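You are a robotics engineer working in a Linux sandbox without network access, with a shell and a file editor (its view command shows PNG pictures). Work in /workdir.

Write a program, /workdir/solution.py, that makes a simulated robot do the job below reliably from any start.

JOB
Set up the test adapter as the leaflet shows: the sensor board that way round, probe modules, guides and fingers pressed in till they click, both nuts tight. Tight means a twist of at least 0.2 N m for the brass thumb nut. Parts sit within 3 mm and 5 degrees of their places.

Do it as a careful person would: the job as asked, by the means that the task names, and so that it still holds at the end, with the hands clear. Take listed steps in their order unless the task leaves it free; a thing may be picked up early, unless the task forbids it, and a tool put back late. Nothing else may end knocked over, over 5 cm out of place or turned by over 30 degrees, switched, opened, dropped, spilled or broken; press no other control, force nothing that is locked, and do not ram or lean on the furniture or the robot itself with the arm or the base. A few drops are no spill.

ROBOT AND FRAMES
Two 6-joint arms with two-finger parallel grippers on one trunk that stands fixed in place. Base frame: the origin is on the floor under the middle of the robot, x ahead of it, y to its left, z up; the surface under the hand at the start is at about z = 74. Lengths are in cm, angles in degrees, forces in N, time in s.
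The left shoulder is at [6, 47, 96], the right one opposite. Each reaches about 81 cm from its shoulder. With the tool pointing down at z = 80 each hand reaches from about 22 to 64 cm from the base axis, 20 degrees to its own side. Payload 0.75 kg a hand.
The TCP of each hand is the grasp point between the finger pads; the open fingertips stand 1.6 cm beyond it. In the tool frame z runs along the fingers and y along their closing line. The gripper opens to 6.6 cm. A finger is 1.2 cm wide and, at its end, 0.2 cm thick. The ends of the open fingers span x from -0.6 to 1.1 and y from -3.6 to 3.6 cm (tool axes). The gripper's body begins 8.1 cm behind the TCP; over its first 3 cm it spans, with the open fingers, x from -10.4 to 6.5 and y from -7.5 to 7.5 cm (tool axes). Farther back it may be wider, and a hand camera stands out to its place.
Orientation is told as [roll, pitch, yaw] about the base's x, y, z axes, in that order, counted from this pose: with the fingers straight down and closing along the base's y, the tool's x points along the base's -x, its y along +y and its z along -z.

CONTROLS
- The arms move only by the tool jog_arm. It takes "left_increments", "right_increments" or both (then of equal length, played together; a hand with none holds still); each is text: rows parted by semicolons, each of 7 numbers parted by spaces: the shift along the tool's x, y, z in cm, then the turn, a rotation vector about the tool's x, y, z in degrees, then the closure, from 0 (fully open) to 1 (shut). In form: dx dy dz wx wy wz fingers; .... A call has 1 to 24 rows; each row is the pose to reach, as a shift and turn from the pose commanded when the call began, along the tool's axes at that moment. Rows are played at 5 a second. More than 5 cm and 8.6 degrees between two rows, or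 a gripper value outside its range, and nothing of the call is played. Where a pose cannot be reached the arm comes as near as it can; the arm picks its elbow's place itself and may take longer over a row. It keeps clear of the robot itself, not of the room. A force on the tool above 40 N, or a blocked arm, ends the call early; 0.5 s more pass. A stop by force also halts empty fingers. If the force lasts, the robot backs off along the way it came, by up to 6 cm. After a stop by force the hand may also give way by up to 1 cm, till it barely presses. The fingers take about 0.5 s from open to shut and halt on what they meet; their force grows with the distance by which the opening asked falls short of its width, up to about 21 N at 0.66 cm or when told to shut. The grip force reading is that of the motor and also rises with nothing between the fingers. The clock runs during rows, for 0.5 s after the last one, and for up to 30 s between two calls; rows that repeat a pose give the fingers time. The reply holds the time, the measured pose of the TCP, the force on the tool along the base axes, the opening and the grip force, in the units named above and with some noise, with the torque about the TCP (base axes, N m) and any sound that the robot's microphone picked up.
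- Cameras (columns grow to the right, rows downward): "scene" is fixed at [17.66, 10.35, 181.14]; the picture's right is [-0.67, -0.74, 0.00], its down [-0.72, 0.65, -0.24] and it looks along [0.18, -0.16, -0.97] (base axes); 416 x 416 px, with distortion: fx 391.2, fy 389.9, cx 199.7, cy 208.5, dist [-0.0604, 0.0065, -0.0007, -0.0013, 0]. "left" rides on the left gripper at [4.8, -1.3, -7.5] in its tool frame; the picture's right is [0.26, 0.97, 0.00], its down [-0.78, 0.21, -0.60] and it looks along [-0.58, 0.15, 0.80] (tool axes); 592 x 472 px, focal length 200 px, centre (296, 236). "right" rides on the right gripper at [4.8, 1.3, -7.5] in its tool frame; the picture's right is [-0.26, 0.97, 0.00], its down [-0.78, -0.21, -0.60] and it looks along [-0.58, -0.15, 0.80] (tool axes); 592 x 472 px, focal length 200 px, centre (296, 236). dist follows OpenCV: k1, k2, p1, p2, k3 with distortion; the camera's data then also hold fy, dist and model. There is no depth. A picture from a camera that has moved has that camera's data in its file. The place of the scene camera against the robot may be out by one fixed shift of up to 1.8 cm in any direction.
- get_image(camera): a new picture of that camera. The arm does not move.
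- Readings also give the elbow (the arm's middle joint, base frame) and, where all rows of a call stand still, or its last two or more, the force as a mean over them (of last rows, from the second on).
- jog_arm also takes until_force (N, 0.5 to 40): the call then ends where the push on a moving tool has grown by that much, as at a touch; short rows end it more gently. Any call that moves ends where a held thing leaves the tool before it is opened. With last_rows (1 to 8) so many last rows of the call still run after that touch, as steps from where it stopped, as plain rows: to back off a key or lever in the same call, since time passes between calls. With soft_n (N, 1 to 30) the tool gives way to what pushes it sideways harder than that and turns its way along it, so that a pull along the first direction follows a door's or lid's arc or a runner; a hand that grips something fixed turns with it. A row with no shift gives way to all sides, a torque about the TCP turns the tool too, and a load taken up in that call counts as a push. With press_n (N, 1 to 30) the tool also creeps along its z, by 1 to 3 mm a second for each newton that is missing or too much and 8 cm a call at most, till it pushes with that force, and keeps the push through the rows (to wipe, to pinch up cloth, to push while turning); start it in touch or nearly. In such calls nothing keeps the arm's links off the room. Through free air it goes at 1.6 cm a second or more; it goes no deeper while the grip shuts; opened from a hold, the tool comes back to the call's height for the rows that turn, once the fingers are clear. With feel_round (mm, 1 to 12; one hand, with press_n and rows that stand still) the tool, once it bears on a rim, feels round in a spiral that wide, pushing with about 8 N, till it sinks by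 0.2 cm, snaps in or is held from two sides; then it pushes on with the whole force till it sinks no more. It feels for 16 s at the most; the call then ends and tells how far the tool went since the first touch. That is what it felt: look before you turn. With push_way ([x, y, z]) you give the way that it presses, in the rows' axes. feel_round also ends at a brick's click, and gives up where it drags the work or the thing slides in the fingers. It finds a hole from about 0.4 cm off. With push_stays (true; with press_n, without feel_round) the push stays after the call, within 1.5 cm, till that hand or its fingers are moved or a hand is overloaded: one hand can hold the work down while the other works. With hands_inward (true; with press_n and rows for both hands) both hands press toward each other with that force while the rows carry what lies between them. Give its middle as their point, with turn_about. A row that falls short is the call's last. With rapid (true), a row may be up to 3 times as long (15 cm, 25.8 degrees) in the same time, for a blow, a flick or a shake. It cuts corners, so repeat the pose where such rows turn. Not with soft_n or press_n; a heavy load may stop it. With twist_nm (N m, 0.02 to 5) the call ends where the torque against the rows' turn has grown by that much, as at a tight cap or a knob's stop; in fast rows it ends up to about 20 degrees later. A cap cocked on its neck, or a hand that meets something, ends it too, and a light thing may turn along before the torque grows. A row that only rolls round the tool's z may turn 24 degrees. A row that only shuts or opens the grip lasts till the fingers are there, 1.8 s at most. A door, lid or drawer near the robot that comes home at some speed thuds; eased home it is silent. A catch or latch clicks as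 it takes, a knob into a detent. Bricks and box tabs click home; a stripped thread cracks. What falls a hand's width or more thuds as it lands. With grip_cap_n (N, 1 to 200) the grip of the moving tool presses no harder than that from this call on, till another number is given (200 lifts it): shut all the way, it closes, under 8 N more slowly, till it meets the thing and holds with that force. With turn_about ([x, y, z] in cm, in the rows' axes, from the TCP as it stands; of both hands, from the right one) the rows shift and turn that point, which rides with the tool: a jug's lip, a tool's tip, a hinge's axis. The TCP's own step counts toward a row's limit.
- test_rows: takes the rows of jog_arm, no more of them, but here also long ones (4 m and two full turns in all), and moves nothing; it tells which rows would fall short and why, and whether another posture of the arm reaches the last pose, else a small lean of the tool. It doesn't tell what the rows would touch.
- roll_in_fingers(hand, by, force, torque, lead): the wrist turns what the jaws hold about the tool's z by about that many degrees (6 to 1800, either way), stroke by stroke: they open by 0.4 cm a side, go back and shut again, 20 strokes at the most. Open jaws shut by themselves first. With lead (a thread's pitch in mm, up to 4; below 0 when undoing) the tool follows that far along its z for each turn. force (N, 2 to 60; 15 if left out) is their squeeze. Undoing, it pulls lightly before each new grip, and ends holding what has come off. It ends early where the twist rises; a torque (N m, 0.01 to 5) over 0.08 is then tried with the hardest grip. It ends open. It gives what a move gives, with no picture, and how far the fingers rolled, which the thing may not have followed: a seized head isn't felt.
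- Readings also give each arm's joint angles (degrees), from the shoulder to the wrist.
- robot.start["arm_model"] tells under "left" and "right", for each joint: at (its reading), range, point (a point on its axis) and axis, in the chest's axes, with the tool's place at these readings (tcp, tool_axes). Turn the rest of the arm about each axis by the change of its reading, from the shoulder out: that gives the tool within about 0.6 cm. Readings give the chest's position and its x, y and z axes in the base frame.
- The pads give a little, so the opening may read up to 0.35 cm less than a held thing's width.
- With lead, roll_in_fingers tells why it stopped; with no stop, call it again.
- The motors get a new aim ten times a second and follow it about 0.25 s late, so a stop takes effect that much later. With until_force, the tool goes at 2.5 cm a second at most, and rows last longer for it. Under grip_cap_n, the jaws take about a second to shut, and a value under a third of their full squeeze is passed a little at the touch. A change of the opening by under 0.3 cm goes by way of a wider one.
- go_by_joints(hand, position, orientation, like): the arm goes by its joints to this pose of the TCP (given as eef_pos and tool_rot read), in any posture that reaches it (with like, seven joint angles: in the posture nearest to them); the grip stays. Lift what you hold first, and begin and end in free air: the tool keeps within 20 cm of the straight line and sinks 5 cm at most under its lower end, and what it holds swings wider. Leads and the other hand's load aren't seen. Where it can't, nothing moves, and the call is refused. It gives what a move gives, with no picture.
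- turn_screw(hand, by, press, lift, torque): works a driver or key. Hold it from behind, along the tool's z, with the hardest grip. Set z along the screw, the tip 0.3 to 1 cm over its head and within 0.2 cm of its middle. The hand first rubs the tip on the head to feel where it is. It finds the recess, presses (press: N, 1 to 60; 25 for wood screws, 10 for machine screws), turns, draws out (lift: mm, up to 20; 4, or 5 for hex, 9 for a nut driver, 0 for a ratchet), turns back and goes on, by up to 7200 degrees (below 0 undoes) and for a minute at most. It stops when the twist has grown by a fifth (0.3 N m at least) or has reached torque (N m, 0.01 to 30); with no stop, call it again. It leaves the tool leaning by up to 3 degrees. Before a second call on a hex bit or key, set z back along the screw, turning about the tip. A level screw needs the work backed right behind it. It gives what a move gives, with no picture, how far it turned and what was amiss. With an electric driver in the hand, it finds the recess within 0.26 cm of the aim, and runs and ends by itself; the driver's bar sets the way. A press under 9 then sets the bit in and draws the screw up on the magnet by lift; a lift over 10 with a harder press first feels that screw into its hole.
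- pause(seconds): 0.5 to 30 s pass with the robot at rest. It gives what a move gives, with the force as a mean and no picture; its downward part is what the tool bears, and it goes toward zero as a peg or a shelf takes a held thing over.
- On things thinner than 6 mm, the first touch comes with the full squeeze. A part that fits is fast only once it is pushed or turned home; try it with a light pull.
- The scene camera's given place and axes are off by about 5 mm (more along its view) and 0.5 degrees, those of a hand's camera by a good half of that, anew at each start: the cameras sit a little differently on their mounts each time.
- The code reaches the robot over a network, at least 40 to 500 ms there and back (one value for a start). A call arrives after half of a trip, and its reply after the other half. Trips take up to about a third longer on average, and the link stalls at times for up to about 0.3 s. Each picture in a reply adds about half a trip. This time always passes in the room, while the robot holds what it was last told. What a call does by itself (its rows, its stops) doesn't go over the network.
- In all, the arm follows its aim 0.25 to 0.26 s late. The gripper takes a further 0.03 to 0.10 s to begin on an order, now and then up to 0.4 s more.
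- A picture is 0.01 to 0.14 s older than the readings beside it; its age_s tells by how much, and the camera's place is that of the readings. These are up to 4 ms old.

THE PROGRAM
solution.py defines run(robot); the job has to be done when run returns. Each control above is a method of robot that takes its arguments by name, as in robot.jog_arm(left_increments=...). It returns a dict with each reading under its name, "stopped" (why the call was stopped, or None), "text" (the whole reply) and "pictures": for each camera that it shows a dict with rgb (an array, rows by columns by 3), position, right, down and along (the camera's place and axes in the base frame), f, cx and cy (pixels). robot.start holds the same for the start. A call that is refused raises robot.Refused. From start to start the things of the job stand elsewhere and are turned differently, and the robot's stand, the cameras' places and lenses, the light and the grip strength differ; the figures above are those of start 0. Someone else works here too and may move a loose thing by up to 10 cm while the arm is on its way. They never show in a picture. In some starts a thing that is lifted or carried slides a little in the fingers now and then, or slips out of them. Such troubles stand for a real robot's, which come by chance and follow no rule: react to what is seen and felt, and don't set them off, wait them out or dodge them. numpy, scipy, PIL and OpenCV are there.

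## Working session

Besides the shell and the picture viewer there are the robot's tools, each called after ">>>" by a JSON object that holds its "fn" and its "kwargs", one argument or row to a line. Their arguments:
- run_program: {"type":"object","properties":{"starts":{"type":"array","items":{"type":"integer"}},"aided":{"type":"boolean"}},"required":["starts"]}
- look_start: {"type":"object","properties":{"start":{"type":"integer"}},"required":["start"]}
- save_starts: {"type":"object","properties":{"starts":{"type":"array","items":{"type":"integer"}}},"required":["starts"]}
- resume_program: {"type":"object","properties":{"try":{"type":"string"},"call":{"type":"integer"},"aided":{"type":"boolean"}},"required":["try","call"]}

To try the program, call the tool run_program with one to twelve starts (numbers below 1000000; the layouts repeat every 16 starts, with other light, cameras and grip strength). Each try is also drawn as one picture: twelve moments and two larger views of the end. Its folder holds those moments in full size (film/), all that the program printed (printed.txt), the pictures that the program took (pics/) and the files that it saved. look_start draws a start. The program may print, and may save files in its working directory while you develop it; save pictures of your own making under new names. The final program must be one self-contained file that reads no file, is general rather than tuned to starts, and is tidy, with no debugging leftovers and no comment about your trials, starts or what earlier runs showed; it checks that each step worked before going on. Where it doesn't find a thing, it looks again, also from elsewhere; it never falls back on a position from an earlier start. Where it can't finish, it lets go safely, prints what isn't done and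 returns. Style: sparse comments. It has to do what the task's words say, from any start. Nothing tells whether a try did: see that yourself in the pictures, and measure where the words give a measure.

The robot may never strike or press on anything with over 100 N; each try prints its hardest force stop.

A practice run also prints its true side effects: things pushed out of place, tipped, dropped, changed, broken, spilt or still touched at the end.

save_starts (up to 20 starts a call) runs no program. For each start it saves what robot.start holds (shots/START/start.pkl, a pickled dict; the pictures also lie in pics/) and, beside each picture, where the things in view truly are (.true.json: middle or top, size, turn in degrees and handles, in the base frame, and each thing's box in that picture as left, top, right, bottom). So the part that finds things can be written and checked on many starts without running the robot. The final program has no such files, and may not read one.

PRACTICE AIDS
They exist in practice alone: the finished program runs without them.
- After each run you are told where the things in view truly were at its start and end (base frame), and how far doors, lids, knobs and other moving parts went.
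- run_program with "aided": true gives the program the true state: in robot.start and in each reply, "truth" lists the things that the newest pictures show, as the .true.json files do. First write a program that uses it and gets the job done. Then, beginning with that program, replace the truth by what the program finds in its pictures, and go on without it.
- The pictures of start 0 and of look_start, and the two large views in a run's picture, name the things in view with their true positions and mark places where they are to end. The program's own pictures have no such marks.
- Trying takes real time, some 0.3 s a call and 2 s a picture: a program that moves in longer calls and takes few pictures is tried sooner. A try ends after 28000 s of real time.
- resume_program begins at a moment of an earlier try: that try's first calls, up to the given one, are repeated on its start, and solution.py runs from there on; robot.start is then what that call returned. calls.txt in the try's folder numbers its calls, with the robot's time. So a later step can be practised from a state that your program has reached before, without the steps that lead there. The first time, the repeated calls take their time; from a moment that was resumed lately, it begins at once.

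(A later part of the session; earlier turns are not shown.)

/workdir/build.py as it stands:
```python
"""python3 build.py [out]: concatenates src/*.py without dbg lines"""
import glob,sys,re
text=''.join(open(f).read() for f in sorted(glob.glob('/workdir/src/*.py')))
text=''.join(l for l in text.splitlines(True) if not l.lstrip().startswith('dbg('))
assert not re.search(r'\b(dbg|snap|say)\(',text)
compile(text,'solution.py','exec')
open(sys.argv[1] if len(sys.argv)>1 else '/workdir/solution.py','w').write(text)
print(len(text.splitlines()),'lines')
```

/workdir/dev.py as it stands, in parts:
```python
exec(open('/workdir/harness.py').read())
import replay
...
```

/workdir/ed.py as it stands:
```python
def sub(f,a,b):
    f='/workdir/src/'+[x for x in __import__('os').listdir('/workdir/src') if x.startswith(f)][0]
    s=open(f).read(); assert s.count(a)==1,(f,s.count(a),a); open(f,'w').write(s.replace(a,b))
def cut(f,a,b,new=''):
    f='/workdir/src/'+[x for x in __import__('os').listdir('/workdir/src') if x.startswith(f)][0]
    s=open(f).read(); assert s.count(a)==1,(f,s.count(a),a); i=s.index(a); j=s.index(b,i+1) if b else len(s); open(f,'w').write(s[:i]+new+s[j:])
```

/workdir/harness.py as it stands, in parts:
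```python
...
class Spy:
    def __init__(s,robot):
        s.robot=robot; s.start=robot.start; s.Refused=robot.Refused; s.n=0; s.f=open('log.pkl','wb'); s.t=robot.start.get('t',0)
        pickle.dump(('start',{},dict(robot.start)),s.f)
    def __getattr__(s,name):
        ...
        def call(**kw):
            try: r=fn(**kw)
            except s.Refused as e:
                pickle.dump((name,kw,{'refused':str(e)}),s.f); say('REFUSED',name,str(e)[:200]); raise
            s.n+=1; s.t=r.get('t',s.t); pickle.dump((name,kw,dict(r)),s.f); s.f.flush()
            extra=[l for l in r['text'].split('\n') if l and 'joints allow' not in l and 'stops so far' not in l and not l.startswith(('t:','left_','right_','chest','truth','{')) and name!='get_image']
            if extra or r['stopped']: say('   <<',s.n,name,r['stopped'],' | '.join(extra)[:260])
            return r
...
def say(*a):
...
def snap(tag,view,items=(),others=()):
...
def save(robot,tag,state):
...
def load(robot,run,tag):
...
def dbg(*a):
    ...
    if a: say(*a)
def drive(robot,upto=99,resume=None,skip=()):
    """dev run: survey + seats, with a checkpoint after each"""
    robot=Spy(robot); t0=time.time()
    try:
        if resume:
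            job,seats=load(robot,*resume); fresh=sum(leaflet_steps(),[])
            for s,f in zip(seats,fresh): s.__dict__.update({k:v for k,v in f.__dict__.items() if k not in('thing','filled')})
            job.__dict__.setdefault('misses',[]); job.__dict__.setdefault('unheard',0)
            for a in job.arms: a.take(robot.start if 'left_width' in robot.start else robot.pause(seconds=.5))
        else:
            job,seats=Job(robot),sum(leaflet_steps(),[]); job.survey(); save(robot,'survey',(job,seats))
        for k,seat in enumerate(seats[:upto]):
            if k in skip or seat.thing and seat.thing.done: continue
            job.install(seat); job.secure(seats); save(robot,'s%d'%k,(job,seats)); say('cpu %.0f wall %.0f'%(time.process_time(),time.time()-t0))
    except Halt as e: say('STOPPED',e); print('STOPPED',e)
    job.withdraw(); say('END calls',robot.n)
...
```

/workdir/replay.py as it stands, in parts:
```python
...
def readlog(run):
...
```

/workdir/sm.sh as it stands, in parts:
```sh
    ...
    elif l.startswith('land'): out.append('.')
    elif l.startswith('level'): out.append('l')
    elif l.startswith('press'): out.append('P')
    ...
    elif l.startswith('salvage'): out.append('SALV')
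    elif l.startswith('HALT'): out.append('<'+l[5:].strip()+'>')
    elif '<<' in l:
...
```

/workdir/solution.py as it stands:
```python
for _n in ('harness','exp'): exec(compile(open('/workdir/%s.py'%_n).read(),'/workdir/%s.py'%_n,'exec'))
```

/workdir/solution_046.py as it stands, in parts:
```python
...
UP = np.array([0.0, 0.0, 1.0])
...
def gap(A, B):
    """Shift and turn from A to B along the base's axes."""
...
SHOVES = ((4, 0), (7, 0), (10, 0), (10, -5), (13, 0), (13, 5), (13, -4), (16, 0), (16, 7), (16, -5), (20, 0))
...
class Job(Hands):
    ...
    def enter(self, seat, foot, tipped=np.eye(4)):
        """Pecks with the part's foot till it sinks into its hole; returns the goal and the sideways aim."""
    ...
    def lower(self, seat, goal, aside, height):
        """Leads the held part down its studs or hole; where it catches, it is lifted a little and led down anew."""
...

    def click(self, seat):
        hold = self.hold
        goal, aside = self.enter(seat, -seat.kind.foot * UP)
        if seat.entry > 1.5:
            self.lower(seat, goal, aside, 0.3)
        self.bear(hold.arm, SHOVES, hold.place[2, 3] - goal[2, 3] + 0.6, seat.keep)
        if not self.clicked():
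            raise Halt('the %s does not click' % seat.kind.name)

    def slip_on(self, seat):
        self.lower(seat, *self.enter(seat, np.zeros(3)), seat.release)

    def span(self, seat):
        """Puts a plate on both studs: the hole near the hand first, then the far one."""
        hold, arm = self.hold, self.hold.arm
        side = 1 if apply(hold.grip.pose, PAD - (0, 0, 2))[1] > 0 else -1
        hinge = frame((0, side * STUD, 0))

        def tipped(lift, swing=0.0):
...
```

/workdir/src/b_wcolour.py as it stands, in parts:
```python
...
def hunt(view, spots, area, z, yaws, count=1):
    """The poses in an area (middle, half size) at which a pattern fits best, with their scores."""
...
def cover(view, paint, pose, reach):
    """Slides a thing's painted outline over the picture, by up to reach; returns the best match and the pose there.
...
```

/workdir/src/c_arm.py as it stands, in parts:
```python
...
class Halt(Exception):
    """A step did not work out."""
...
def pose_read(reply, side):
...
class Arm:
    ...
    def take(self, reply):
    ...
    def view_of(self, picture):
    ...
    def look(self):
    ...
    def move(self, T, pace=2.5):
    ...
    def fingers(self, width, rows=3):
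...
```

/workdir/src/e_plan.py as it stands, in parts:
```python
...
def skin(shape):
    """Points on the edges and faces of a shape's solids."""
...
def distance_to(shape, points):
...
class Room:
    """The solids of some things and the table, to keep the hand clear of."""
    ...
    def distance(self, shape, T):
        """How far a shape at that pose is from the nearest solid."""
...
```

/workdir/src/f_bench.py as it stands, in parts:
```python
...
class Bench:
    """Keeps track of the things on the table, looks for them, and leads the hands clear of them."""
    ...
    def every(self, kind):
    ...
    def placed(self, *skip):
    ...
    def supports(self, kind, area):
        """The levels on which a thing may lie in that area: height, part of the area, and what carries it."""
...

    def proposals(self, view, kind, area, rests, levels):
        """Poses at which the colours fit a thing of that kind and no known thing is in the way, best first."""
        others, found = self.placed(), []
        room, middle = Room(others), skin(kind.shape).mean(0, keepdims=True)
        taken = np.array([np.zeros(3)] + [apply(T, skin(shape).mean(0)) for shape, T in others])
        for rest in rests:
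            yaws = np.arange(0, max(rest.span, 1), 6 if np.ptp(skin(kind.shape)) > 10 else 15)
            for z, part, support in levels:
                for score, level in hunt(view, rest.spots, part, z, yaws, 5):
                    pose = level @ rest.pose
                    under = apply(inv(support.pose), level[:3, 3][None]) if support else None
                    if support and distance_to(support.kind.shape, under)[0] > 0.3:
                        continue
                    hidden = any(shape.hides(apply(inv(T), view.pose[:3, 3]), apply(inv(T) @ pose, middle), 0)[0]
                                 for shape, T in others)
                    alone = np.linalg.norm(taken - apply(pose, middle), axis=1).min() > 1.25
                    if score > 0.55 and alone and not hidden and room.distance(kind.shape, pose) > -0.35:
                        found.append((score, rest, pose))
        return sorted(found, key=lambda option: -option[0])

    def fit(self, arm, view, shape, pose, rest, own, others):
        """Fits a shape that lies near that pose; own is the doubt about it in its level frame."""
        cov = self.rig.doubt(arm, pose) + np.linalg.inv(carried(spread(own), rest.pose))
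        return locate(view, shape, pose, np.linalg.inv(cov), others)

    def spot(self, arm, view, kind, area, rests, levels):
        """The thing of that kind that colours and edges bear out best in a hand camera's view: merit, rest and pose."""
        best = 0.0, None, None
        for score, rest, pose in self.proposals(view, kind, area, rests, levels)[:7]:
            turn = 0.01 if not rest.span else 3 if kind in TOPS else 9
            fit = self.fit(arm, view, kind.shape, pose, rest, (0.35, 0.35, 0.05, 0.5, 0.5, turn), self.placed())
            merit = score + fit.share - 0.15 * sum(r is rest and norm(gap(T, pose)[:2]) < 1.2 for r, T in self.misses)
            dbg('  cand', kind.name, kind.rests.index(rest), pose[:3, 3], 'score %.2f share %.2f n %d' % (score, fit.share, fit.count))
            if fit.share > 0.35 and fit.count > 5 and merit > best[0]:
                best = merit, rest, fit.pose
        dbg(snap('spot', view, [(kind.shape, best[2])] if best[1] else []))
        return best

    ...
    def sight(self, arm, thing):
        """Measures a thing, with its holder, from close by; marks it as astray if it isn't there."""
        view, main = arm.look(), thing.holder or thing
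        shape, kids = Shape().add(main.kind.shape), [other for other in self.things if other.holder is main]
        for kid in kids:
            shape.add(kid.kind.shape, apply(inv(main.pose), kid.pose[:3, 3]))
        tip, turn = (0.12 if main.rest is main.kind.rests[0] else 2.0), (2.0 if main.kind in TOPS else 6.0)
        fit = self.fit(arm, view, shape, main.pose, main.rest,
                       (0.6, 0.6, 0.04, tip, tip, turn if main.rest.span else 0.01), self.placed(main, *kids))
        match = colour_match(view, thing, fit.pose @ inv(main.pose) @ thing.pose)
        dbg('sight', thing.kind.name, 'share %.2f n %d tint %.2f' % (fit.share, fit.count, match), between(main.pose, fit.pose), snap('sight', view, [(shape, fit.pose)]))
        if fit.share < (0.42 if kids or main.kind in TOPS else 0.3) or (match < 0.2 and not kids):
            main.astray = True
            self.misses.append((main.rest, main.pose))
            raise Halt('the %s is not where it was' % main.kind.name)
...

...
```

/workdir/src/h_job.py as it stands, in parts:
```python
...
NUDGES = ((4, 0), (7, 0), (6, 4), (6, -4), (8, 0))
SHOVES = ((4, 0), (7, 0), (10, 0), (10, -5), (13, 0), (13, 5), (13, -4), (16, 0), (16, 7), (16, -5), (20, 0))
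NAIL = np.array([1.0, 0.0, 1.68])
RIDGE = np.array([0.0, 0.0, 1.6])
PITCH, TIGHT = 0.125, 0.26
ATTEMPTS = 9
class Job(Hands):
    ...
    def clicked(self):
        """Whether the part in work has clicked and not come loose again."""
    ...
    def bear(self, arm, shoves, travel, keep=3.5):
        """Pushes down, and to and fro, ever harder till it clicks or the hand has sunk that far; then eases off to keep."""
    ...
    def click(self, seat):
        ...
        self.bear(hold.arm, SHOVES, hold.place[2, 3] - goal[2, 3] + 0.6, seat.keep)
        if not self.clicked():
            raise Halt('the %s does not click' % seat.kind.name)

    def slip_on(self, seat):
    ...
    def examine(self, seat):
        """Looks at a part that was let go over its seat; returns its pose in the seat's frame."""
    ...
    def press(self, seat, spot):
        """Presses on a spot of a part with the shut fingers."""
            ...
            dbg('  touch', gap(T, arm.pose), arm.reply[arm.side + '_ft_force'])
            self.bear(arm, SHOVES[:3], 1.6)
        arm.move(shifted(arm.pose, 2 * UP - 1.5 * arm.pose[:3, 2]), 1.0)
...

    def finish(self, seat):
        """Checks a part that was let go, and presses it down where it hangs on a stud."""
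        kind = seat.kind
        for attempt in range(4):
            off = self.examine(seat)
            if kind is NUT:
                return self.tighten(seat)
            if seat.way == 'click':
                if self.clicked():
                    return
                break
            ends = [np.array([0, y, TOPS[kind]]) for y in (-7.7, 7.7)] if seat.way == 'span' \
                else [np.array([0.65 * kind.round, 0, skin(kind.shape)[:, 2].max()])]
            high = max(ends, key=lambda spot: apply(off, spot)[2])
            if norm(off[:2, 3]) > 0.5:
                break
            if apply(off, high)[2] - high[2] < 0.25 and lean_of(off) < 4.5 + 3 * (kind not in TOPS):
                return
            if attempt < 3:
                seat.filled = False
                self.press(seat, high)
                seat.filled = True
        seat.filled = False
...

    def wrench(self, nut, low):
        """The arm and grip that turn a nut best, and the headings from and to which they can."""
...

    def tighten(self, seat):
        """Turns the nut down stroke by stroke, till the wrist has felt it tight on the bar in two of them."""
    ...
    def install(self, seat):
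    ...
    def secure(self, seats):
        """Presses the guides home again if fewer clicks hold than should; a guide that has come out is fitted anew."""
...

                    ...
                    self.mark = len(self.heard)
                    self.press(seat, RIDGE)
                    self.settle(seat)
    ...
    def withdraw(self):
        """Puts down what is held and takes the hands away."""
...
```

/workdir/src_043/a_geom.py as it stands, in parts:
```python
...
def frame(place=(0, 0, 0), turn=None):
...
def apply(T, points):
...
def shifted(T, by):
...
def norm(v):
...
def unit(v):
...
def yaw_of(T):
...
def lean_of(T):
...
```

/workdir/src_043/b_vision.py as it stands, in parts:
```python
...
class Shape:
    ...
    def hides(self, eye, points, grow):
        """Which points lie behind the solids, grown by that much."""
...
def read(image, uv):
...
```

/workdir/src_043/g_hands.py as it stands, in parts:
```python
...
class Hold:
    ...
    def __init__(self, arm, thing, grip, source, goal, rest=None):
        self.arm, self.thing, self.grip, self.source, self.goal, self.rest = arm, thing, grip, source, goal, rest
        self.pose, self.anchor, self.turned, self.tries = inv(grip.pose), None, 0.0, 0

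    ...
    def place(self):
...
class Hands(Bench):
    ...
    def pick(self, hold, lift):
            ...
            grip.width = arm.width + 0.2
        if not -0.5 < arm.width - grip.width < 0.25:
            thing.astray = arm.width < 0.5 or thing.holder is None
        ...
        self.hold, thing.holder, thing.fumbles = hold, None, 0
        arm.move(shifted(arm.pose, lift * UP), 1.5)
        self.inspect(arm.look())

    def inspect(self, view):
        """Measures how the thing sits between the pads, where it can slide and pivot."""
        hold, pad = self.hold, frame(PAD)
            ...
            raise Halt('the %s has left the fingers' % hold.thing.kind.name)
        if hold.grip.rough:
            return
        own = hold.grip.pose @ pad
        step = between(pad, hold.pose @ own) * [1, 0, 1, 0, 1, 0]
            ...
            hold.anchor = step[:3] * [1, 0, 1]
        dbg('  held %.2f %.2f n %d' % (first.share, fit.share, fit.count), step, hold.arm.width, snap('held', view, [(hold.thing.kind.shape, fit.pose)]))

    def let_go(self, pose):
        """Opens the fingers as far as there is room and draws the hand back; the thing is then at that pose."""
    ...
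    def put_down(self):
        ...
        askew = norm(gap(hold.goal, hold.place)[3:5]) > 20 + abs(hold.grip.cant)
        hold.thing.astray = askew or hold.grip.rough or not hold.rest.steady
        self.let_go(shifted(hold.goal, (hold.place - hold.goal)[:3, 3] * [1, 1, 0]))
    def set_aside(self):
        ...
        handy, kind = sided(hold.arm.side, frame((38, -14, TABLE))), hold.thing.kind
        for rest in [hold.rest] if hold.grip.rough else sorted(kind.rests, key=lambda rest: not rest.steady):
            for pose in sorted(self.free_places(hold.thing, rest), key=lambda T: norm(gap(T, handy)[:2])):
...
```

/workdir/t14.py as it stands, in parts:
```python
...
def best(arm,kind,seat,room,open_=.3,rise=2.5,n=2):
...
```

```bash
cd /workdir && cat > e12.py <<'E'
from ed import *
cut('f_bench','    def proposals(self','    def fit(self','''    def room_for(self, view, kind, pose, support):
        """Whether a thing could lie like that: on its support, in sight, and clear of the known things."""
        others, middle = self.placed(), apply(pose, skin(kind.shape).mean(0, keepdims=True))
        under = np.c_[middle[:, :2], apply(pose, skin(kind.shape))[:, 2].min()]
        if support and distance_to(support.kind.shape, apply(inv(support.pose), under))[0] > 0.3:
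            return False
        return Room(others).distance(kind.shape, pose) > -0.35 and not any(
            norm(apply(T, skin(shape).mean(0)) - middle) < 1.25
            or shape.hides(apply(inv(T), view.pose[:3, 3]), apply(inv(T), middle), 0)[0] for shape, T in others)

    def proposals(self, view, kind, area, rests, levels):
        """Where the colours fit a thing of that kind, best first: score, rest, pose and support."""
        found = []
        for rest in rests:
            yaws = np.arange(0, max(rest.span, 1), 6 if np.ptp(skin(kind.shape)) > 10 else 15)
            for z, part, support in levels:
                found += [(score, rest, level @ rest.pose, support) for score, level in hunt(view, rest.spots, part, z, yaws, 5)
                          if score > 0.55 and self.room_for(view, kind, level @ rest.pose, support)]
        return sorted(found, key=lambda option: -option[0])

    def postures(self, view, kind, proposals):
        """Proposals for a small thing that may have fallen: at each coloured blob, the ways to lie that match its outline."""
        eye, middle, blobs, found = view.pose[:3, 3], kind.paint[0][1].mean(0), [], []
        for score, seen, pose, support in proposals:
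            ray, floor, tried = apply(pose, middle) - eye, (pose @ inv(seen.pose))[2, 3], []
            if len(blobs) > 4 or any(on is support and norm(np.cross(unit(other), ray)) < 1.5 for other, on in blobs):
                continue
            blobs.append((ray, support))
            for rest in kind.rests:
                for yaw in range(0, max(rest.span, 1), 15):
                    T = frame(floor * UP, rz(yaw)) @ rest.pose
                    at = apply(T, middle)
                    match, T = cover(view, kind.paint, shifted(T, eye + ray * (at[2] - eye[2]) / ray[2] - at), 0.9)
                    tried.append((score + 0.6 * (match - 0.55), rest, T, support))
            tried.sort(key=lambda option: -option[0])
            firsts = [next(option for option in tried if option[1] is rest) for rest in kind.rests]
            found += [option for k, option in enumerate(tried) if (k < 3 or any(option is first for first in firsts))
                      and self.room_for(view, kind, option[2], support)]
        return sorted(found, key=lambda option: -option[0])

''')
cut('f_bench','''        best = 0.0, None, None
        for score, rest, pose in self.proposals''','''            turn = 0.01 if not rest.span''','''        best, found = (0.0, None, None), self.proposals(view, kind, area, rests, levels)
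        for score, rest, pose, _ in self.postures(view, kind, found)[:10] if len(rests) > 1 else found[:7]:
''')
sub('f_bench',"'score %.2f share %.2f n %d' % (score, fit.share, fit.count))","'yaw %.0f score %.2f share %.2f n %d' % (yaw_of(pose @ inv(rest.pose)), score, fit.share, fit.count))")
sub('f_bench',"        dbg(snap('spot', view, [(kind.shape, best[2])] if best[1] else []))","        dbg('  spot %.2f' % best[0], best[1] and (kind.rests.index(best[1]), apply(best[2], skin(kind.shape).mean(0))), snap('spot', view, [(kind.shape, best[2])] if best[1] else []), truth(self.robot, kind))")
sub('f_bench',"fit.share < (0.42 if kids or main.kind in TOPS else 0.3) or","fit.share < (0.42 if main.kind in TOPS else 0.5) or")
# doubtful holds
sub('g_hands',"self.pose, self.anchor, self.turned, self.tries = inv(grip.pose), None, 0.0, 0","self.pose, self.anchor, self.turned, self.tries, self.rough = inv(grip.pose), None, 0.0, 0, grip.rough")
sub('g_hands',"if not -0.5 < arm.width - grip.width < 0.25:","if not -0.38 < arm.width - grip.width < 0.25:")
sub('g_hands',"""        arm.move(shifted(arm.pose, lift * UP), 1.5)
        self.inspect(arm.look())
""","""        arm.move(shifted(arm.pose, lift * UP), 1.5)
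        if self.inspect(arm.look()) < (0.25 if thing.kind in TOPS or thing.kind is GUIDE else 0.42):
            hold.rough, hold.goal, hold.rest = True, None, thing.rest
""")
sub('g_hands','''where it can slide and pivot."""''','''where it can slide and pivot; returns how well that was seen."""''')
sub('g_hands',"""        if hold.grip.rough:
            return
        own""","""        if hold.rough:
            return 1.0
        own""")
sub('g_hands',"""snap('held', view, [(hold.thing.kind.shape, fit.pose)]))
""","""snap('held', view, [(hold.thing.kind.shape, fit.pose)]))
        return fit.share
""")
sub('g_hands',"askew or hold.grip.rough or","askew or hold.rough or")
sub('g_hands',"for rest in [hold.rest] if hold.grip.rough else sorted(kind.rests, key=lambda rest: not rest.steady):","for rest in [hold.rest] if hold.rough else sorted(kind.rests, key=lambda rest: not rest.steady):")
# no click: let go and press from above
sub('h_job',"(16, -5), (20, 0))","(16, -5), (20, 0), (20, -6))")
sub('h_job',"""        if not self.clicked():
            raise Halt('the %s does not click' % seat.kind.name)
""","""        if not self.clicked() and hold.place[2, 3] - goal[2, 3] > (0.3 if seat.entry < 1 else 1.0):
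            raise Halt('the %s does not go home' % seat.kind.name)
""")
sub('h_job',"self.bear(arm, SHOVES[:3], 1.6)","self.bear(arm, SHOVES if seat.host is BAR else SHOVES[:3], 1.6)")
cut('h_job',"    def finish(self, seat):","    def wrench(",'''    def finish(self, seat):
        """Checks a part that was let go, and presses it down where it has not clicked or hangs on a stud."""
        kind = seat.kind
        top = np.array([0.65 * kind.round * (seat.way != 'click'), 0, skin(kind.shape)[:, 2].max()])
        spots = [np.array([0, y, TOPS[kind]]) for y in (-7.7, 7.7)] if seat.way == 'span' else [top]
        for attempt in range(4):
            off = self.examine(seat)
            if kind is NUT:
                return self.tighten(seat)
            high = max(spots, key=lambda spot: apply(off, spot)[2])
            level = apply(off, high)[2] - high[2] < 0.25 and lean_of(off) < 4.5 + 3 * (kind not in TOPS)
            if self.clicked() if seat.way == 'click' else level and norm(off[:2, 3]) < 0.5:
                return
            if attempt == 3 or norm(off[:2, 3]) > 0.5 or seat.way == 'click' and not (seat.host and lean_of(off) < 12):
                break
            seat.filled = False
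            self.press(seat, high)
            seat.filled = True
        seat.filled = False
        raise Halt('the %s does not sit right' % kind.name)

''')
sub('h_job',"RIDGE = np.array([0.0, 0.0, 1.6])\n","")
sub('h_job',"self.press(seat, RIDGE)","self.press(seat, skin(GUIDE.shape)[:, 2].max() * UP)")
E
python3 e12.py && grep -n "proposals(" src/*.py | cut -c1-170 && cat >> harness.py <<'E'
_NAMES={'guide':'board guide','short sleeve':'short black','tall sleeve':'tall silver','nut':'thumb nut','white finger':'white pressure','orange finger':'orange pressure','carrier':'board carrier','bar':'bridge bar'}
def truth(robot,kind):
    T=[t for t in getattr(robot,'truth',None) or [] if _NAMES.get(kind.name,kind.name) in t['name']]
    return 'TRUE '+' '.join('%s y%.0f t%s'%(t['centre'],t.get('yaw',0),t.get('tilt')) for t in T) if T else None
def dropping(p,seed,kinds=None):
    """dev: lets parts fall out of the fingers somewhere on their first carry"""
    rng=np.random.default_rng(seed); go=Bench.go; seen=set()
    def patched(self,arm,T):
        h=self.hold
        if h and h.arm is arm and id(h.thing) not in seen:
            seen.add(id(h.thing))
            if rng.random()<p and (kinds is None or h.thing.kind in kinds):
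                def follow(path,width=None):
                    del arm.follow
                    k=int(rng.random()*len(path)); arm.follow(path[:k+1]); say('DROP',h.thing.kind.name,'at',h.place[:3,3])
                    arm.fingers(arm.width+.8,4); arm.fingers(0,4); raise Halt('dropped on purpose')
                arm.follow=follow
        return go(self,arm,T)
    Bench.go=patched
E
python3 - <<'E'
s=open('/workdir/harness.py').read()
s=s.replace("s.n+=1; s.t=r.get('t',s.t);","s.n+=1; s.t=r.get('t',s.t); s.truth=r.get('truth') or s.truth;").replace("s.robot=robot; s.start=robot.start;","s.robot=robot; s.truth=None; s.start=robot.start;")
s=s.replace("""            job.install(seat); job.secure(seats); save(""","""            try: job.install(seat)
            except Halt as e:
                if not (go_on and seat.way=='click' and seat.kind is not GUIDE): raise
                say('STOPPED',e); job.withdraw()
            job.secure(seats); save(""").replace("def drive(robot,upto=99,resume=None,skip=()):","def drive(robot,upto=99,resume=None,skip=(),go_on=False):")
s=s.replace("if k not in('thing','filled')","if k not in('thing','filled')")
open('/workdir/harness.py','w').write(s)
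s=open('/workdir/sm.sh').read()
s=s.replace("    elif l.startswith('HALT'):","    elif l.startswith('DROP'): out.append('DROP')\n    elif l.startswith('HALT') and 'purpose' in l: pass\n    elif l.startswith('HALT'):")
open('/workdir/sm.sh','w').write(s)
s=open('/workdir/build.py').read().replace("(dbg|snap|say)","(dbg|snap|say|truth)"); open('/workdir/build.py','w').write(s)
E
cat > t49.py <<'E'
exec(open('dev.py').read())
import time
L=replay.readlog('043_start20'); job,seats=load(None,'043_start20','s0'); arm=job.arms[1]; job.every(BLUE)[0].astray=True
for n,(name,kw,r) in enumerate(L[:90]):
    if 'right_width' in r: arm.take(r)
    if name=='get_image' and kw['camera']=='right' and 68<n<80:
        v=arm.view_of(r['pictures']['right']); area=((50.2,-14.3),(14,14)); t0=time.time()
        job.spot(arm,v,BLUE,area,BLUE.rests,job.supports(BLUE,area)); print(time.time()-t0)
E
python3 t49.py
```

```text
src/f_bench.py:133:    def proposals(self, view, kind, area, rests, levels):
src/f_bench.py:170:        best, found = (0.0, None, None), self.proposals(view, kind, area, rests, levels)
src/f_bench.py:273:            found = self.proposals(self.overview(), BASE, WORK_AREA, BASE.rests, [(TABLE, WORK_AREA, None)])
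src/f_bench.py:287:            found = self.proposals(self.scene, kind, WORK_AREA, kind.rests[:1], [(GROUND.get(kind, TABLE), WORK_AREA, None)])
  cand blue probe module 0 [ 42.26 -25.14  75.84] yaw 0 score 0.65 share 0.42 n 7
  cand blue probe module 0 [ 42.26 -25.14  75.84] yaw 165 score 0.65 share 0.37 n 7
  cand blue probe module 0 [ 42.12 -25.22  75.84] yaw 150 score 0.65 share 0.45 n 10
  cand blue probe module 3 [ 43.54 -24.51  76.5 ] yaw 165 score 0.64 share 0.55 n 14
  cand blue probe module 3 [ 41.49 -25.31  77.67] yaw 105 score 0.64 share 0.42 n 14
  cand blue probe module 1 [ 42.68 -24.8   75.91] yaw -90 score 0.62 share 0.32 n 6
  cand blue probe module 3 [ 42.11 -26.06  77.67] yaw 165 score 0.60 share 0.49 n 16
  cand blue probe module 2 [ 42.35 -25.75  76.46] yaw -135 score 0.57 share 0.50 n 12
  spot 1.20 (3, array([ 43.8 , -24.29,  75.78]))
1.9891185760498047
  cand blue probe module 2 [ 50.73 -14.02  75.3 ] yaw -165 score 1.06 share 0.80 n 16
  cand blue probe module 2 [ 50.66 -13.85  75.3 ] yaw -150 score 1.02 share 0.75 n 15
  cand blue probe module 2 [ 50.76 -14.2   75.3 ] yaw 180 score 1.00 share 0.69 n 15
  cand blue probe module 1 [ 51.04 -14.24  74.75] yaw -75 score 0.94 share 0.46 n 11
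  cand blue probe module 0 [ 50.31 -14.76  74.67] yaw 105 score 0.80 share 0.44 n 7
  cand blue probe module 3 [ 51.22 -14.27  76.5 ] yaw 105 score 0.69 share 0.31 n 11
  cand blue probe module 2 [ 50.62 -14.13  75.3 ] yaw -165 score 0.54 share 0.80 n 16
  cand blue probe module 2 [ 50.55 -13.95  75.3 ] yaw -150 score 0.53 share 0.75 n 15
  cand blue probe module 2 [ 50.64 -14.31  75.3 ] yaw 180 score 0.50 share 0.69 n 15
  cand blue probe module 1 [ 50.89 -14.63  74.75] yaw -90 score 0.44 share 0.37 n 9
  spot 1.86 (2, array([ 49.95, -14.24,  75.29]))
1.400542974472046
  cand blue probe module 2 [ 50.64 -13.98  75.3 ] yaw -165 score 1.09 share 0.84 n 24
  cand blue probe module 2 [ 50.57 -13.82  75.3 ] yaw -150 score 1.05 share 0.81 n 23
  cand blue probe module 2 [ 50.74 -14.12  75.3 ] yaw 180 score 1.03 share 0.82 n 22
  cand blue probe module 1 [ 51.23 -14.12  74.75] yaw -75 score 0.97 share 0.45 n 13
  cand blue probe module 0 [ 50.66 -13.84  74.67] yaw 15 score 0.90 share 0.55 n 12
  cand blue probe module 3 [ 50.42 -13.4   76.5 ] yaw 90 score 0.73 share 0.31 n 14
  cand blue probe module 3 [ 55.42 -19.45  76.5 ] yaw 60 score 0.18 share 0.12 n 3
  cand blue probe module 3 [ 57.41 -19.58  76.5 ] yaw 45 score 0.18 share 0.11 n 1
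  cand blue probe module 3 [ 55.36 -19.28  76.5 ] yaw 90 score 0.18 share 0.10 n 3
  cand blue probe module 2 [ 55.19 -19.62  75.3 ] yaw 45 score 0.17 share 0.00 n 0
  spot 1.94 (2, array([ 49.9 , -14.2 ,  75.29]))
1.5652639865875244
```

```bash
cd /workdir && cat > exp.py <<'E'
ATTEMPTS=9
def pin_test(robot):
    def show(r): print(r['t'], r['right_eef_pos'], r['right_ft_force'], r['right_width'], r.get('heard'), r['stopped']); return r
    def true():
        print([(t['name'][:9],t['centre'],t['tilt']) for t in robot.get_image(camera='right').get('truth',[]) if any(w in t['name'] for w in('orange','sensor','guide'))])
    r=show(robot.start); true()
    R=pose_read(r,'right')[:3,:3]
    def jog(v,c,n=3): return show(robot.jog_arm(right_increments=';'.join(['%f %f %f 0 0 0 %f'%(*(R.T@np.array(v,float)),c)]*n)))
    jog((0,0,0),.6,4); true(); jog((0,0,0),1,4); true()
    for k in range(16):
        r=jog((0,0,.35),1,2)
        if k%3==2: true()
        if r['stopped']: break
    true()
def run(robot):
    if robot.start['t']>1: return pin_test(robot)
    dropping(.45,int(abs(robot.start['right_eef_pos'][0])*1000)); drive(robot,go_on=True)
E
```

```text
(no output)
```

>>> {"fn": "resume_program", "kwargs": {
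  "try": "046_start17",
  "call": 1032,
  "aided": true
}}

```text
start 17: the program ran to its end; ended at 2072 s after 27 calls; force stops 1, the hardest at 40 N; side effects: ta finger2 is still touched; picture: runs/049_start17/film.png
truly, at the start (base frame, cm): white board carrier middle [42.4, 26.4, 75.8], turned -72.0 degrees; green sensor board middle [50.8, 29.2, 76.0], turned -72.0 degrees; brown bridge bar middle [58.3, 31.7, 75.7], turned -72.0 degrees; short black sleeve middle [43.1, -0.3, 74.9], turned -94.0 degrees; tall silver sleeve middle [44.1, 4.3, 75.5], turned -103.0 degrees; short black sleeve middle [49.7, -2.2, 74.9], turned -84.0 degrees; tall silver sleeve middle [43.5, -12.8, 75.5], turned -51.0 degrees; red probe module middle [48.3, -26.5, 76.1], turned -124.0 degrees; blue probe module middle [42.9, -34.4, 76.1], turned -124.0 degrees; yellow probe module middle [53.1, -29.7, 76.1], turned -124.0 degrees; yellow probe module middle [50.4, -33.7, 76.1], turned -124.0 degrees; red probe module middle [45.6, -30.4, 76.1], turned -124.0 degrees; blue probe module middle [40.2, -38.4, 76.1], turned -124.0 degrees; black board guide middle [47.7, -37.7, 75.7], turned -124.0 degrees; brass thumb nut middle [64.0, -37.1, 74.7], turned -87.0 degrees; black board guide middle [44.9, -41.6, 75.7], turned -124.0 degrees
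truly, at the end (base frame, cm): white board carrier middle [58.5, -4.2, 78.6], turned 90.0 degrees; green sensor board middle [58.5, -4.2, 79.6], turned -90.0 degrees; brown bridge bar middle [58.5, -4.3, 82.3], turned 90.0 degrees; tall silver sleeve middle [58.6, 5.3, 80.3], turned -106.0 degrees; tall silver sleeve middle [58.5, -13.7, 80.3], turned -61.0 degrees; black board guide middle [58.5, 2.7, 79.3], turned -90.0 degrees; brass thumb nut middle [58.5, 5.3, 83.5], turned -144.0 degrees; black board guide middle [58.5, -11.0, 79.3], turned -89.0 degrees; brass thumb nut middle [58.5, -13.7, 83.5], turned -108.0 degrees; white pressure finger middle [58.5, -0.1, 81.6], turned -93.0 degrees; white pressure finger middle [66.4, -26.9, 77.1], turned -101.0 degrees; orange pressure finger middle [58.4, -4.4, 85.0], turned -69.0 degrees; leaflet middle [79.0, 4.9, 87.3], turned -87.0 degrees; finger stand middle [66.4, -26.9, 76.1], turned -101.0 degrees; parts holder middle [46.2, -34.3, 74.6], turned -124.0 degrees; plate rest middle [50.5, 29.1, 74.6], turned -72.0 degrees
ne None
[('green sen', [58.5, -4.2, 79.6], 0), ('black boa', [58.5, 2.7, 79.3], 0), ('black boa', [58.5, -11.0, 79.3], 0), ('orange pr', [58.5, -4.3, 82.4], 4)]
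2050.9 [58.39, -5.96, 84.82] [3.5, 3.4, 4.1] 2.63 None None
[('green sen', [58.5, -4.2, 79.6], 0), ('black boa', [58.5, 2.7, 79.3], 0), ('black boa', [58.5, -11.0, 79.3], 0), ('orange pr', [58.5, -4.3, 82.4], 1)]
2052.8 [58.43, -5.97, 84.82] [6.3, 4.1, 5.7] 1.43 snap None
[('green sen', [58.5, -4.2, 79.6], 0), ('black boa', [58.5, 2.7, 79.3], 0), ('black boa', [58.5, -11.0, 79.3], 0), ('orange pr', [58.5, -4.2, 82.4], 2)]
2054.2 [58.42, -5.98, 84.82] [-2.2, -0.6, 1.8] 1.42 None None
2055.2 [58.35, -6.04, 84.84] [0.3, 0.6, -0.3] 1.42 None None
2056.3 [58.3, -6.08, 84.85] [0.5, 0.2, -3.5] 1.42 None None
[('green sen', [58.5, -4.2, 79.6], 0), ('black boa', [58.5, 2.7, 79.3], 0), ('black boa', [58.5, -11.0, 79.3], 0), ('orange pr', [58.5, -4.3, 82.4], 3)]
2057.6 [58.26, -6.09, 84.87] [-0.4, -0.1, -5.1] 1.43 None None
2058.7 [58.23, -6.11, 84.88] [3.3, 3.9, -8.7] 1.43 None None
2059.7 [58.22, -6.14, 84.91] [5.0, 4.9, -10.0] 1.43 None None
[('green sen', [58.5, -4.2, 79.6], 0), ('black boa', [58.5, 2.7, 79.3], 0), ('black boa', [58.5, -11.0, 79.3], 0), ('orange pr', [58.4, -4.3, 82.4], 5)]
2061.0 [58.21, -6.14, 84.93] [12.9, 10.8, -12.0] 1.43 None None
2062.1 [58.16, -6.16, 85.01] [8.8, 7.2, -13.2] 1.43 None None
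2063.2 [58.12, -6.14, 85.08] [12.1, 9.8, -15.5] 1.43 None None
[('green sen', [58.5, -4.2, 79.6], 0), ('black boa', [58.5, 2.7, 79.3], 0), ('black boa', [58.5, -11.0, 79.3], 0), ('orange pr', [58.4, -4.4, 82.6], 6)]
2064.5 [58.06, -6.17, 85.18] [9.0, 7.1, -16.4] 1.43 None None
2065.5 [57.99, -6.17, 85.32] [7.9, 7.8, -17.1] 1.43 None None
2066.6 [57.96, -6.18, 85.44] [8.7, 6.6, -18.1] 1.43 None None
[('green sen', [58.5, -4.2, 79.6], 0), ('black boa', [58.5, 2.7, 79.3], 0), ('black boa', [58.5, -11.0, 79.3], 0), ('orange pr', [58.4, -4.4, 82.9], 6)]
2067.9 [57.98, -6.16, 85.65] [10.1, 8.2, -13.5] 1.43 None None
2069.0 [57.9, -6.19, 85.89] [13.7, 10.1, -10.4] 1.43 None None
2070.0 [57.84, -6.22, 86.12] [11.4, 8.2, -12.1] 1.43 None None
[('green sen', [58.5, -4.2, 79.6], 0), ('black boa', [58.5, 2.7, 79.3], 0), ('black boa', [58.5, -11.0, 79.3], 0), ('orange pr', [58.3, -4.4, 83.6], 10)]
2071.3 [57.88, -6.15, 87.51] [1.3, 0.7, -5.5] 1.43 pop None
[('green sen', [58.5, -4.2, 79.6], 0), ('black boa', [58.5, 2.7, 79.3], 0), ('black boa', [58.5, -11.0, 79.3], 0), ('orange pr', [58.4, -4.4, 85.0], 10)]
```

```bash
cd /workdir && cat > e13.py <<'E'
from ed import *
cut('h_job',"    def click(self, seat):","    def slip_on(",'''    def click(self, seat):
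        """Pushes the part home; one that is down but silent is held askew, and rights itself in a loosened grip."""
        hold, arm = self.hold, self.hold.arm
        goal, aside = self.enter(seat, -seat.kind.foot * UP)
        if seat.entry > 1.5:
            self.lower(seat, goal, aside, 0.3)
        for loosen in (False, True):
            if loosen:
                dbg('  loosen', gap(goal, hold.place))
                arm.fingers(arm.width + 0.6)
                arm.fingers(0, 4)
            self.bear(arm, SHOVES[:len(SHOVES) if loosen else -2], hold.place[2, 3] - goal[2, 3] + 0.6, seat.keep)
            if self.clicked():
                return
            if hold.place[2, 3] - goal[2, 3] > (0.3 if seat.entry < 1 else 1.0):
                raise Halt('the %s does not go home' % seat.kind.name)

''')
E
python3 e13.py && sed -i "s/    elif l.startswith('level')/    elif l.startswith(' loosen'): out.append('LOOSE')\n    elif l.startswith('level')/" sm.sh
```

```text
(no output)
```

>>> {"fn": "run_program", "kwargs": {
  "starts": [31,16,20,40],
  "aided": true
}}

```text
start 31: the program ran to its end; ended at 2029 s after 1164 calls; force stops 0; side effects: none; picture: runs/050_start31/film.png
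truly, at the start (base frame, cm): white board carrier middle [40.6, 30.4, 75.8], turned -127.0 degrees; green sensor board middle [47.6, 25.1, 76.0], turned -127.0 degrees; brown bridge bar middle [54.0, 20.3, 75.7], turned -127.0 degrees; short black sleeve middle [42.7, -1.6, 74.9], turned -112.0 degrees; tall silver sleeve middle [41.9, 4.4, 75.5], turned -59.0 degrees; short black sleeve middle [46.6, -5.8, 74.9], turned -118.0 degrees; tall silver sleeve middle [50.9, -3.2, 75.5], turned -83.0 degrees; red probe module middle [47.2, -19.2, 76.1], turned -122.0 degrees; blue probe module middle [42.2, -27.4, 76.1], turned -122.0 degrees; yellow probe module middle [52.2, -22.3, 76.1], turned -122.0 degrees; yellow probe module middle [49.6, -26.4, 76.1], turned -122.0 degrees; red probe module middle [44.7, -23.3, 76.1], turned -122.0 degrees; blue probe module middle [39.7, -31.5, 76.1], turned -122.0 degrees; black board guide middle [47.1, -30.5, 75.7], turned -122.0 degrees; brass thumb nut middle [67.0, -40.6, 74.7], turned -102.0 degrees; black board guide middle [44.6, -34.5, 75.7], turned -122.0 degrees
truly, at the end (base frame, cm): white board carrier middle [49.1, -5.3, 76.0], turned -59.0 degrees; green sensor board middle [47.6, 25.1, 76.0], turned -127.0 degrees; brown bridge bar middle [54.0, 20.3, 75.7], turned -127.0 degrees; short black sleeve middle [58.5, 5.3, 77.1], turned -142.0 degrees; tall silver sleeve middle [41.9, 4.4, 75.5], turned -59.0 degrees; short black sleeve middle [58.6, -13.7, 77.1], turned -138.0 degrees; tall silver sleeve middle [43.9, -5.2, 74.8], turned -67.0 degrees; red probe module middle [58.5, 0.5, 77.1], turned 92.0 degrees; blue probe module middle [58.5, -1.4, 77.2], turned -89.0 degrees; yellow probe module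 middle [58.4, -3.3, 77.1], turned -91.0 degrees; yellow probe module middle [58.5, -5.2, 77.1], turned -91.0 degrees; red probe module middle [58.4, -7.1, 77.1], turned -89.0 degrees; blue probe module middle [58.5, -9.0, 77.1], turned -90.0 degrees; black board guide middle [47.1, -30.5, 75.7], turned -120.0 degrees; brass thumb nut middle [67.0, -40.6, 74.7], turned -102.0 degrees; black board guide middle [44.7, -34.7, 75.7], turned -119.0 degrees
red probe module: the right arm was stopped on its way
yellow probe module: dropped on purpose
yellow probe module: the yellow probe module is not where it was
red probe module: dropped on purpose
red probe module: the red probe module is not where it was
blue probe module: dropped on purpose
blue probe module: the blue probe module is not where it was
short sleeve: dropped on purpose
short sleeve: the left arm was stopped on its way
short sleeve: the left arm was stopped on its way
carrier: the left arm was stopped on its way
carrier: the carrier is nowhere to be seen
carrier: the carrier is nowhere to be seen
carrier: the carrier is nowhere to be seen
carrier: the carrier is nowhere to be seen
carrier: the carrier is nowhere to be seen
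carrier: the carrier is nowhere to be seen
carrier: the carrier is nowhere to be seen
carrier: the carrier is nowhere to be seen
STOPPED the carrier could not be fitted

start 16: the program ran to its end; ended at 651 s after 381 calls; force stops 0; side effects: none; picture: runs/050_start16/film.png
truly, at the start (base frame, cm): white board carrier middle [38.7, 26.1, 75.8], turned -106.0 degrees; green sensor board middle [47.1, 23.7, 76.0], turned -106.0 degrees; brown bridge bar middle [54.7, 21.5, 75.7], turned -106.0 degrees; short black sleeve middle [43.7, -11.7, 74.9], turned -129.0 degrees; tall silver sleeve middle [43.5, -0.1, 75.5], turned -101.0 degrees; short black sleeve middle [50.0, 2.5, 74.9], turned -61.0 degrees; tall silver sleeve middle [39.8, -7.6, 75.5], turned -73.0 degrees; red probe module middle [46.1, -18.8, 76.1], turned -107.0 degrees; blue probe module middle [43.3, -28.0, 76.1], turned -107.0 degrees; yellow probe module middle [51.6, -20.5, 76.1], turned -107.0 degrees; yellow probe module middle [50.2, -25.1, 76.1], turned -107.0 degrees; red probe module middle [44.7, -23.4, 76.1], turned -107.0 degrees; blue probe module middle [41.9, -32.6, 76.1], turned -107.0 degrees; black board guide middle [48.9, -29.7, 75.7], turned -107.0 degrees; brass thumb nut middle [62.6, -40.3, 74.7], turned -94.0 degrees; black board guide middle [47.5, -34.3, 75.7], turned -107.0 degrees
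truly, at the end (base frame, cm): white board carrier middle [38.7, 26.1, 75.8], turned -106.0 degrees; green sensor board middle [47.1, 23.7, 76.0], turned -106.0 degrees; brown bridge bar middle [54.7, 21.5, 75.7], turned -106.0 degrees; short black sleeve middle [58.5, -13.7, 77.1], turned -134.0 degrees; tall silver sleeve middle [43.5, -0.1, 75.5], turned -101.0 degrees; short black sleeve middle [50.0, 2.5, 74.9], turned -61.0 degrees; tall silver sleeve middle [39.8, -7.6, 75.5], turned -73.0 degrees; red probe module middle [66.3, -16.9, 74.7], turned -45.0 degrees; blue probe module middle [58.5, -1.4, 77.2], turned -88.0 degrees; yellow probe module middle [58.6, -3.3, 77.2], turned -91.0 degrees; yellow probe module middle [58.5, -5.2, 77.1], turned -90.0 degrees; red probe module middle [58.5, -7.1, 77.2], turned -91.0 degrees; blue probe module middle [58.4, -9.0, 77.1], turned -91.0 degrees; black board guide middle [48.7, -29.8, 75.7], turned -107.0 degrees; brass thumb nut middle [62.6, -40.3, 74.7], turned -94.0 degrees; black board guide middle [47.3, -34.4, 75.7], turned -107.0 degrees
red probe module: dropped on purpose
red probe module: no grip gets at the red probe module
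red probe module: no grip gets at the red probe module
red probe module: no grip gets at the red probe module
red probe module: no grip gets at the red probe module
red probe module: no grip gets at the red probe module
red probe module: no grip gets at the red probe module
red probe module: no grip gets at the red probe module
red probe module: no grip gets at the red probe module
blue probe module: dropped on purpose
blue probe module: the blue probe module is not where it was
short sleeve: dropped on purpose
short sleeve: the short sleeve is not where it was
short sleeve: the short sleeve is not where it was
short sleeve: no grip gets at the short sleeve
short sleeve: no grip gets at the short sleeve
short sleeve: no grip gets at the short sleeve
short sleeve: no grip gets at the short sleeve
short sleeve: no grip gets at the short sleeve
short sleeve: no grip gets at the short sleeve
STOPPED the short sleeve could not be fitted

start 20: the program ran to its end; ended at 2206 s after 1266 calls; force stops 0; side effects: none; picture: runs/050_start20/film.png
truly, at the start (base frame, cm): white board carrier middle [50.3, 26.3, 75.8], turned -98.0 degrees; green sensor board middle [59.1, 25.2, 76.0], turned -98.0 degrees; brown bridge bar middle [66.9, 24.1, 75.7], turned -98.0 degrees; short black sleeve middle [46.4, 4.3, 74.9], turned -74.0 degrees; tall silver sleeve middle [57.6, 12.0, 75.5], turned -126.0 degrees; short black sleeve middle [50.5, -8.8, 74.9], turned -120.0 degrees; tall silver sleeve middle [43.8, -13.9, 75.5], turned -85.0 degrees; red probe module middle [41.9, -20.2, 76.1], turned -118.0 degrees; blue probe module middle [37.4, -28.6, 76.1], turned -118.0 degrees; yellow probe module middle [47.0, -23.0, 76.1], turned -118.0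 degrees; yellow probe module middle [44.7, -27.2, 76.1], turned -118.0 degrees; red probe module middle [39.6, -24.4, 76.1], turned -118.0 degrees; blue probe module middle [35.1, -32.9, 76.1], turned -118.0 degrees; black board guide middle [42.5, -31.4, 75.7], turned -118.0 degrees; brass thumb nut middle [58.3, -29.0, 74.7], turned -77.0 degrees; black board guide middle [40.2, -35.6, 75.7], turned -118.0 degrees
truly, at the end (base frame, cm): white board carrier middle [58.5, -4.2, 78.6], turned -90.0 degrees; green sensor board middle [59.3, 19.2, 75.8], turned -100.0 degrees; brown bridge bar middle [66.9, 24.1, 75.7], turned -98.0 degrees; short black sleeve middle [58.5, 5.3, 77.1], turned -59.0 degrees; tall silver sleeve middle [57.6, 12.0, 75.5], turned -126.0 degrees; tall silver sleeve middle [43.8, -13.9, 75.5], turned -85.0 degrees; red probe module middle [58.5, 0.5, 77.2], turned -89.0 degrees; blue probe module middle [58.5, -1.4, 77.1], turned -90.0 degrees; yellow probe module middle [58.5, -3.2, 77.1], turned 89.0 degrees; yellow probe module middle [58.5, -5.1, 77.1], turned 89.0 degrees; red probe module middle [58.4, -7.0, 77.1], turned 90.0 degrees; blue probe module middle [58.5, -8.9, 77.1], turned -89.0 degrees; black board guide middle [58.5, 2.7, 79.3], turned -90.0 degrees; brass thumb nut middle [58.3, -29.0, 74.7], turned -77.0 degrees; black board guide middle [58.5, -11.0, 79.3], turned 90.0 degrees; brass thumb nut middle [63.2, -47.7, 74.7], turned -111.0 degrees
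red probe module: dropped on purpose
red probe module: the right arm was stopped on its way
red probe module: the right arm was stopped on its way
blue probe module: dropped on purpose
yellow probe module: dropped on purpose
yellow probe module: the yellow probe module is not where it was
yellow probe module: dropped on purpose
blue probe module: dropped on purpose
blue probe module: the blue probe module is not where it was
short sleeve: dropped on purpose
carrier: dropped on purpose
sensor board: dropped on purpose
sensor board: the sensor board is not where it was
sensor board: the sensor board is nowhere to be seen
sensor board: the sensor board is nowhere to be seen
sensor board: the sensor board is nowhere to be seen
sensor board: the sensor board is nowhere to be seen
sensor board: the sensor board is nowhere to be seen
sensor board: the sensor board is nowhere to be seen
sensor board: the sensor board is nowhere to be seen
STOPPED the sensor board could not be fitted

start 40: the program ran to its end; ended at 3149 s after 1584 calls; force stops 4, the hardest at 47 N; side effects: none; picture: runs/050_start40/film.png
truly, at the start (base frame, cm): white board carrier middle [45.9, 32.0, 75.8], turned -125.0 degrees; green sensor board middle [53.1, 26.9, 76.0], turned -125.0 degrees; brown bridge bar middle [59.6, 22.4, 75.7], turned -125.0 degrees; short black sleeve middle [44.8, -13.2, 74.9], turned -98.0 degrees; tall silver sleeve middle [42.3, -3.4, 75.5], turned -66.0 degrees; short black sleeve middle [51.9, -18.1, 74.9], turned -71.0 degrees; tall silver sleeve middle [46.8, -18.6, 75.5], turned -64.0 degrees; red probe module middle [43.2, -25.3, 76.1], turned -115.0 degrees; blue probe module middle [39.1, -34.0, 76.1], turned -115.0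 degrees; yellow probe module middle [48.4, -27.7, 76.1], turned -115.0 degrees; yellow probe module middle [46.4, -32.1, 76.1], turned -115.0 degrees; red probe module middle [41.2, -29.6, 76.1], turned -115.0 degrees; blue probe module middle [37.1, -38.3, 76.1], turned -115.0 degrees; black board guide middle [44.4, -36.4, 75.7], turned -115.0 degrees; brass thumb nut middle [69.8, -42.1, 74.7], turned -65.0 degrees; black board guide middle [42.3, -40.8, 75.7], turned -115.0 degrees
truly, at the end (base frame, cm): white board carrier middle [58.5, -4.2, 78.6], turned -90.0 degrees; green sensor board middle [58.5, -4.2, 79.6], turned -90.0 degrees; brown bridge bar middle [58.5, -4.3, 82.3], turned 90.0 degrees; tall silver sleeve middle [58.5, 5.3, 80.3], turned -68.0 degrees; black board guide middle [58.5, 2.7, 79.3], turned -91.0 degrees; brass thumb nut middle [58.5, 5.3, 83.5], turned 129.0 degrees; brass thumb nut middle [58.5, -13.7, 83.5], turned -108.0 degrees; white pressure finger middle [64.4, -14.4, 76.6], turned 56.0 degrees; white pressure finger middle [58.5, -8.5, 81.6], turned -68.0 degrees; orange pressure finger middle [58.5, -4.3, 82.3], turned -72.0 degrees; deep black tote middle [21.0, -86.9, 95.9], turned -90.0 degrees; parts holder middle [42.5, -33.1, 74.6], turned -116.0 degrees
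blue probe module: dropped on purpose
yellow probe module: dropped on purpose
yellow probe module: the yellow probe module is not where it was
blue probe module: dropped on purpose
short sleeve: dropped on purpose
short sleeve: the short sleeve does not go into its hole
short sleeve: dropped on purpose
short sleeve: the left arm was stopped on its way
short sleeve: the left arm was stopped on its way
short sleeve: the left arm was stopped on its way
short sleeve: the left arm was stopped on its way
guide: the guide has turned too far in the fingers
guide: the guide is not where it was
tall sleeve: dropped on purpose
tall sleeve: the grip on the tall sleeve went wrong
tall sleeve: the grip on the tall sleeve went wrong
tall sleeve: dropped on purpose
nut: dropped on purpose
nut: dropped on purpose
nut: the nut is not where it was
white finger: dropped on purpose
white finger: no grip gets at the white finger
white finger: no grip gets at the white finger
white finger: no grip gets at the white finger
white finger: no grip gets at the white finger
white finger: no grip gets at the white finger
white finger: no grip gets at the white finger
white finger: no grip gets at the white finger
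white finger: no grip gets at the white finger
```

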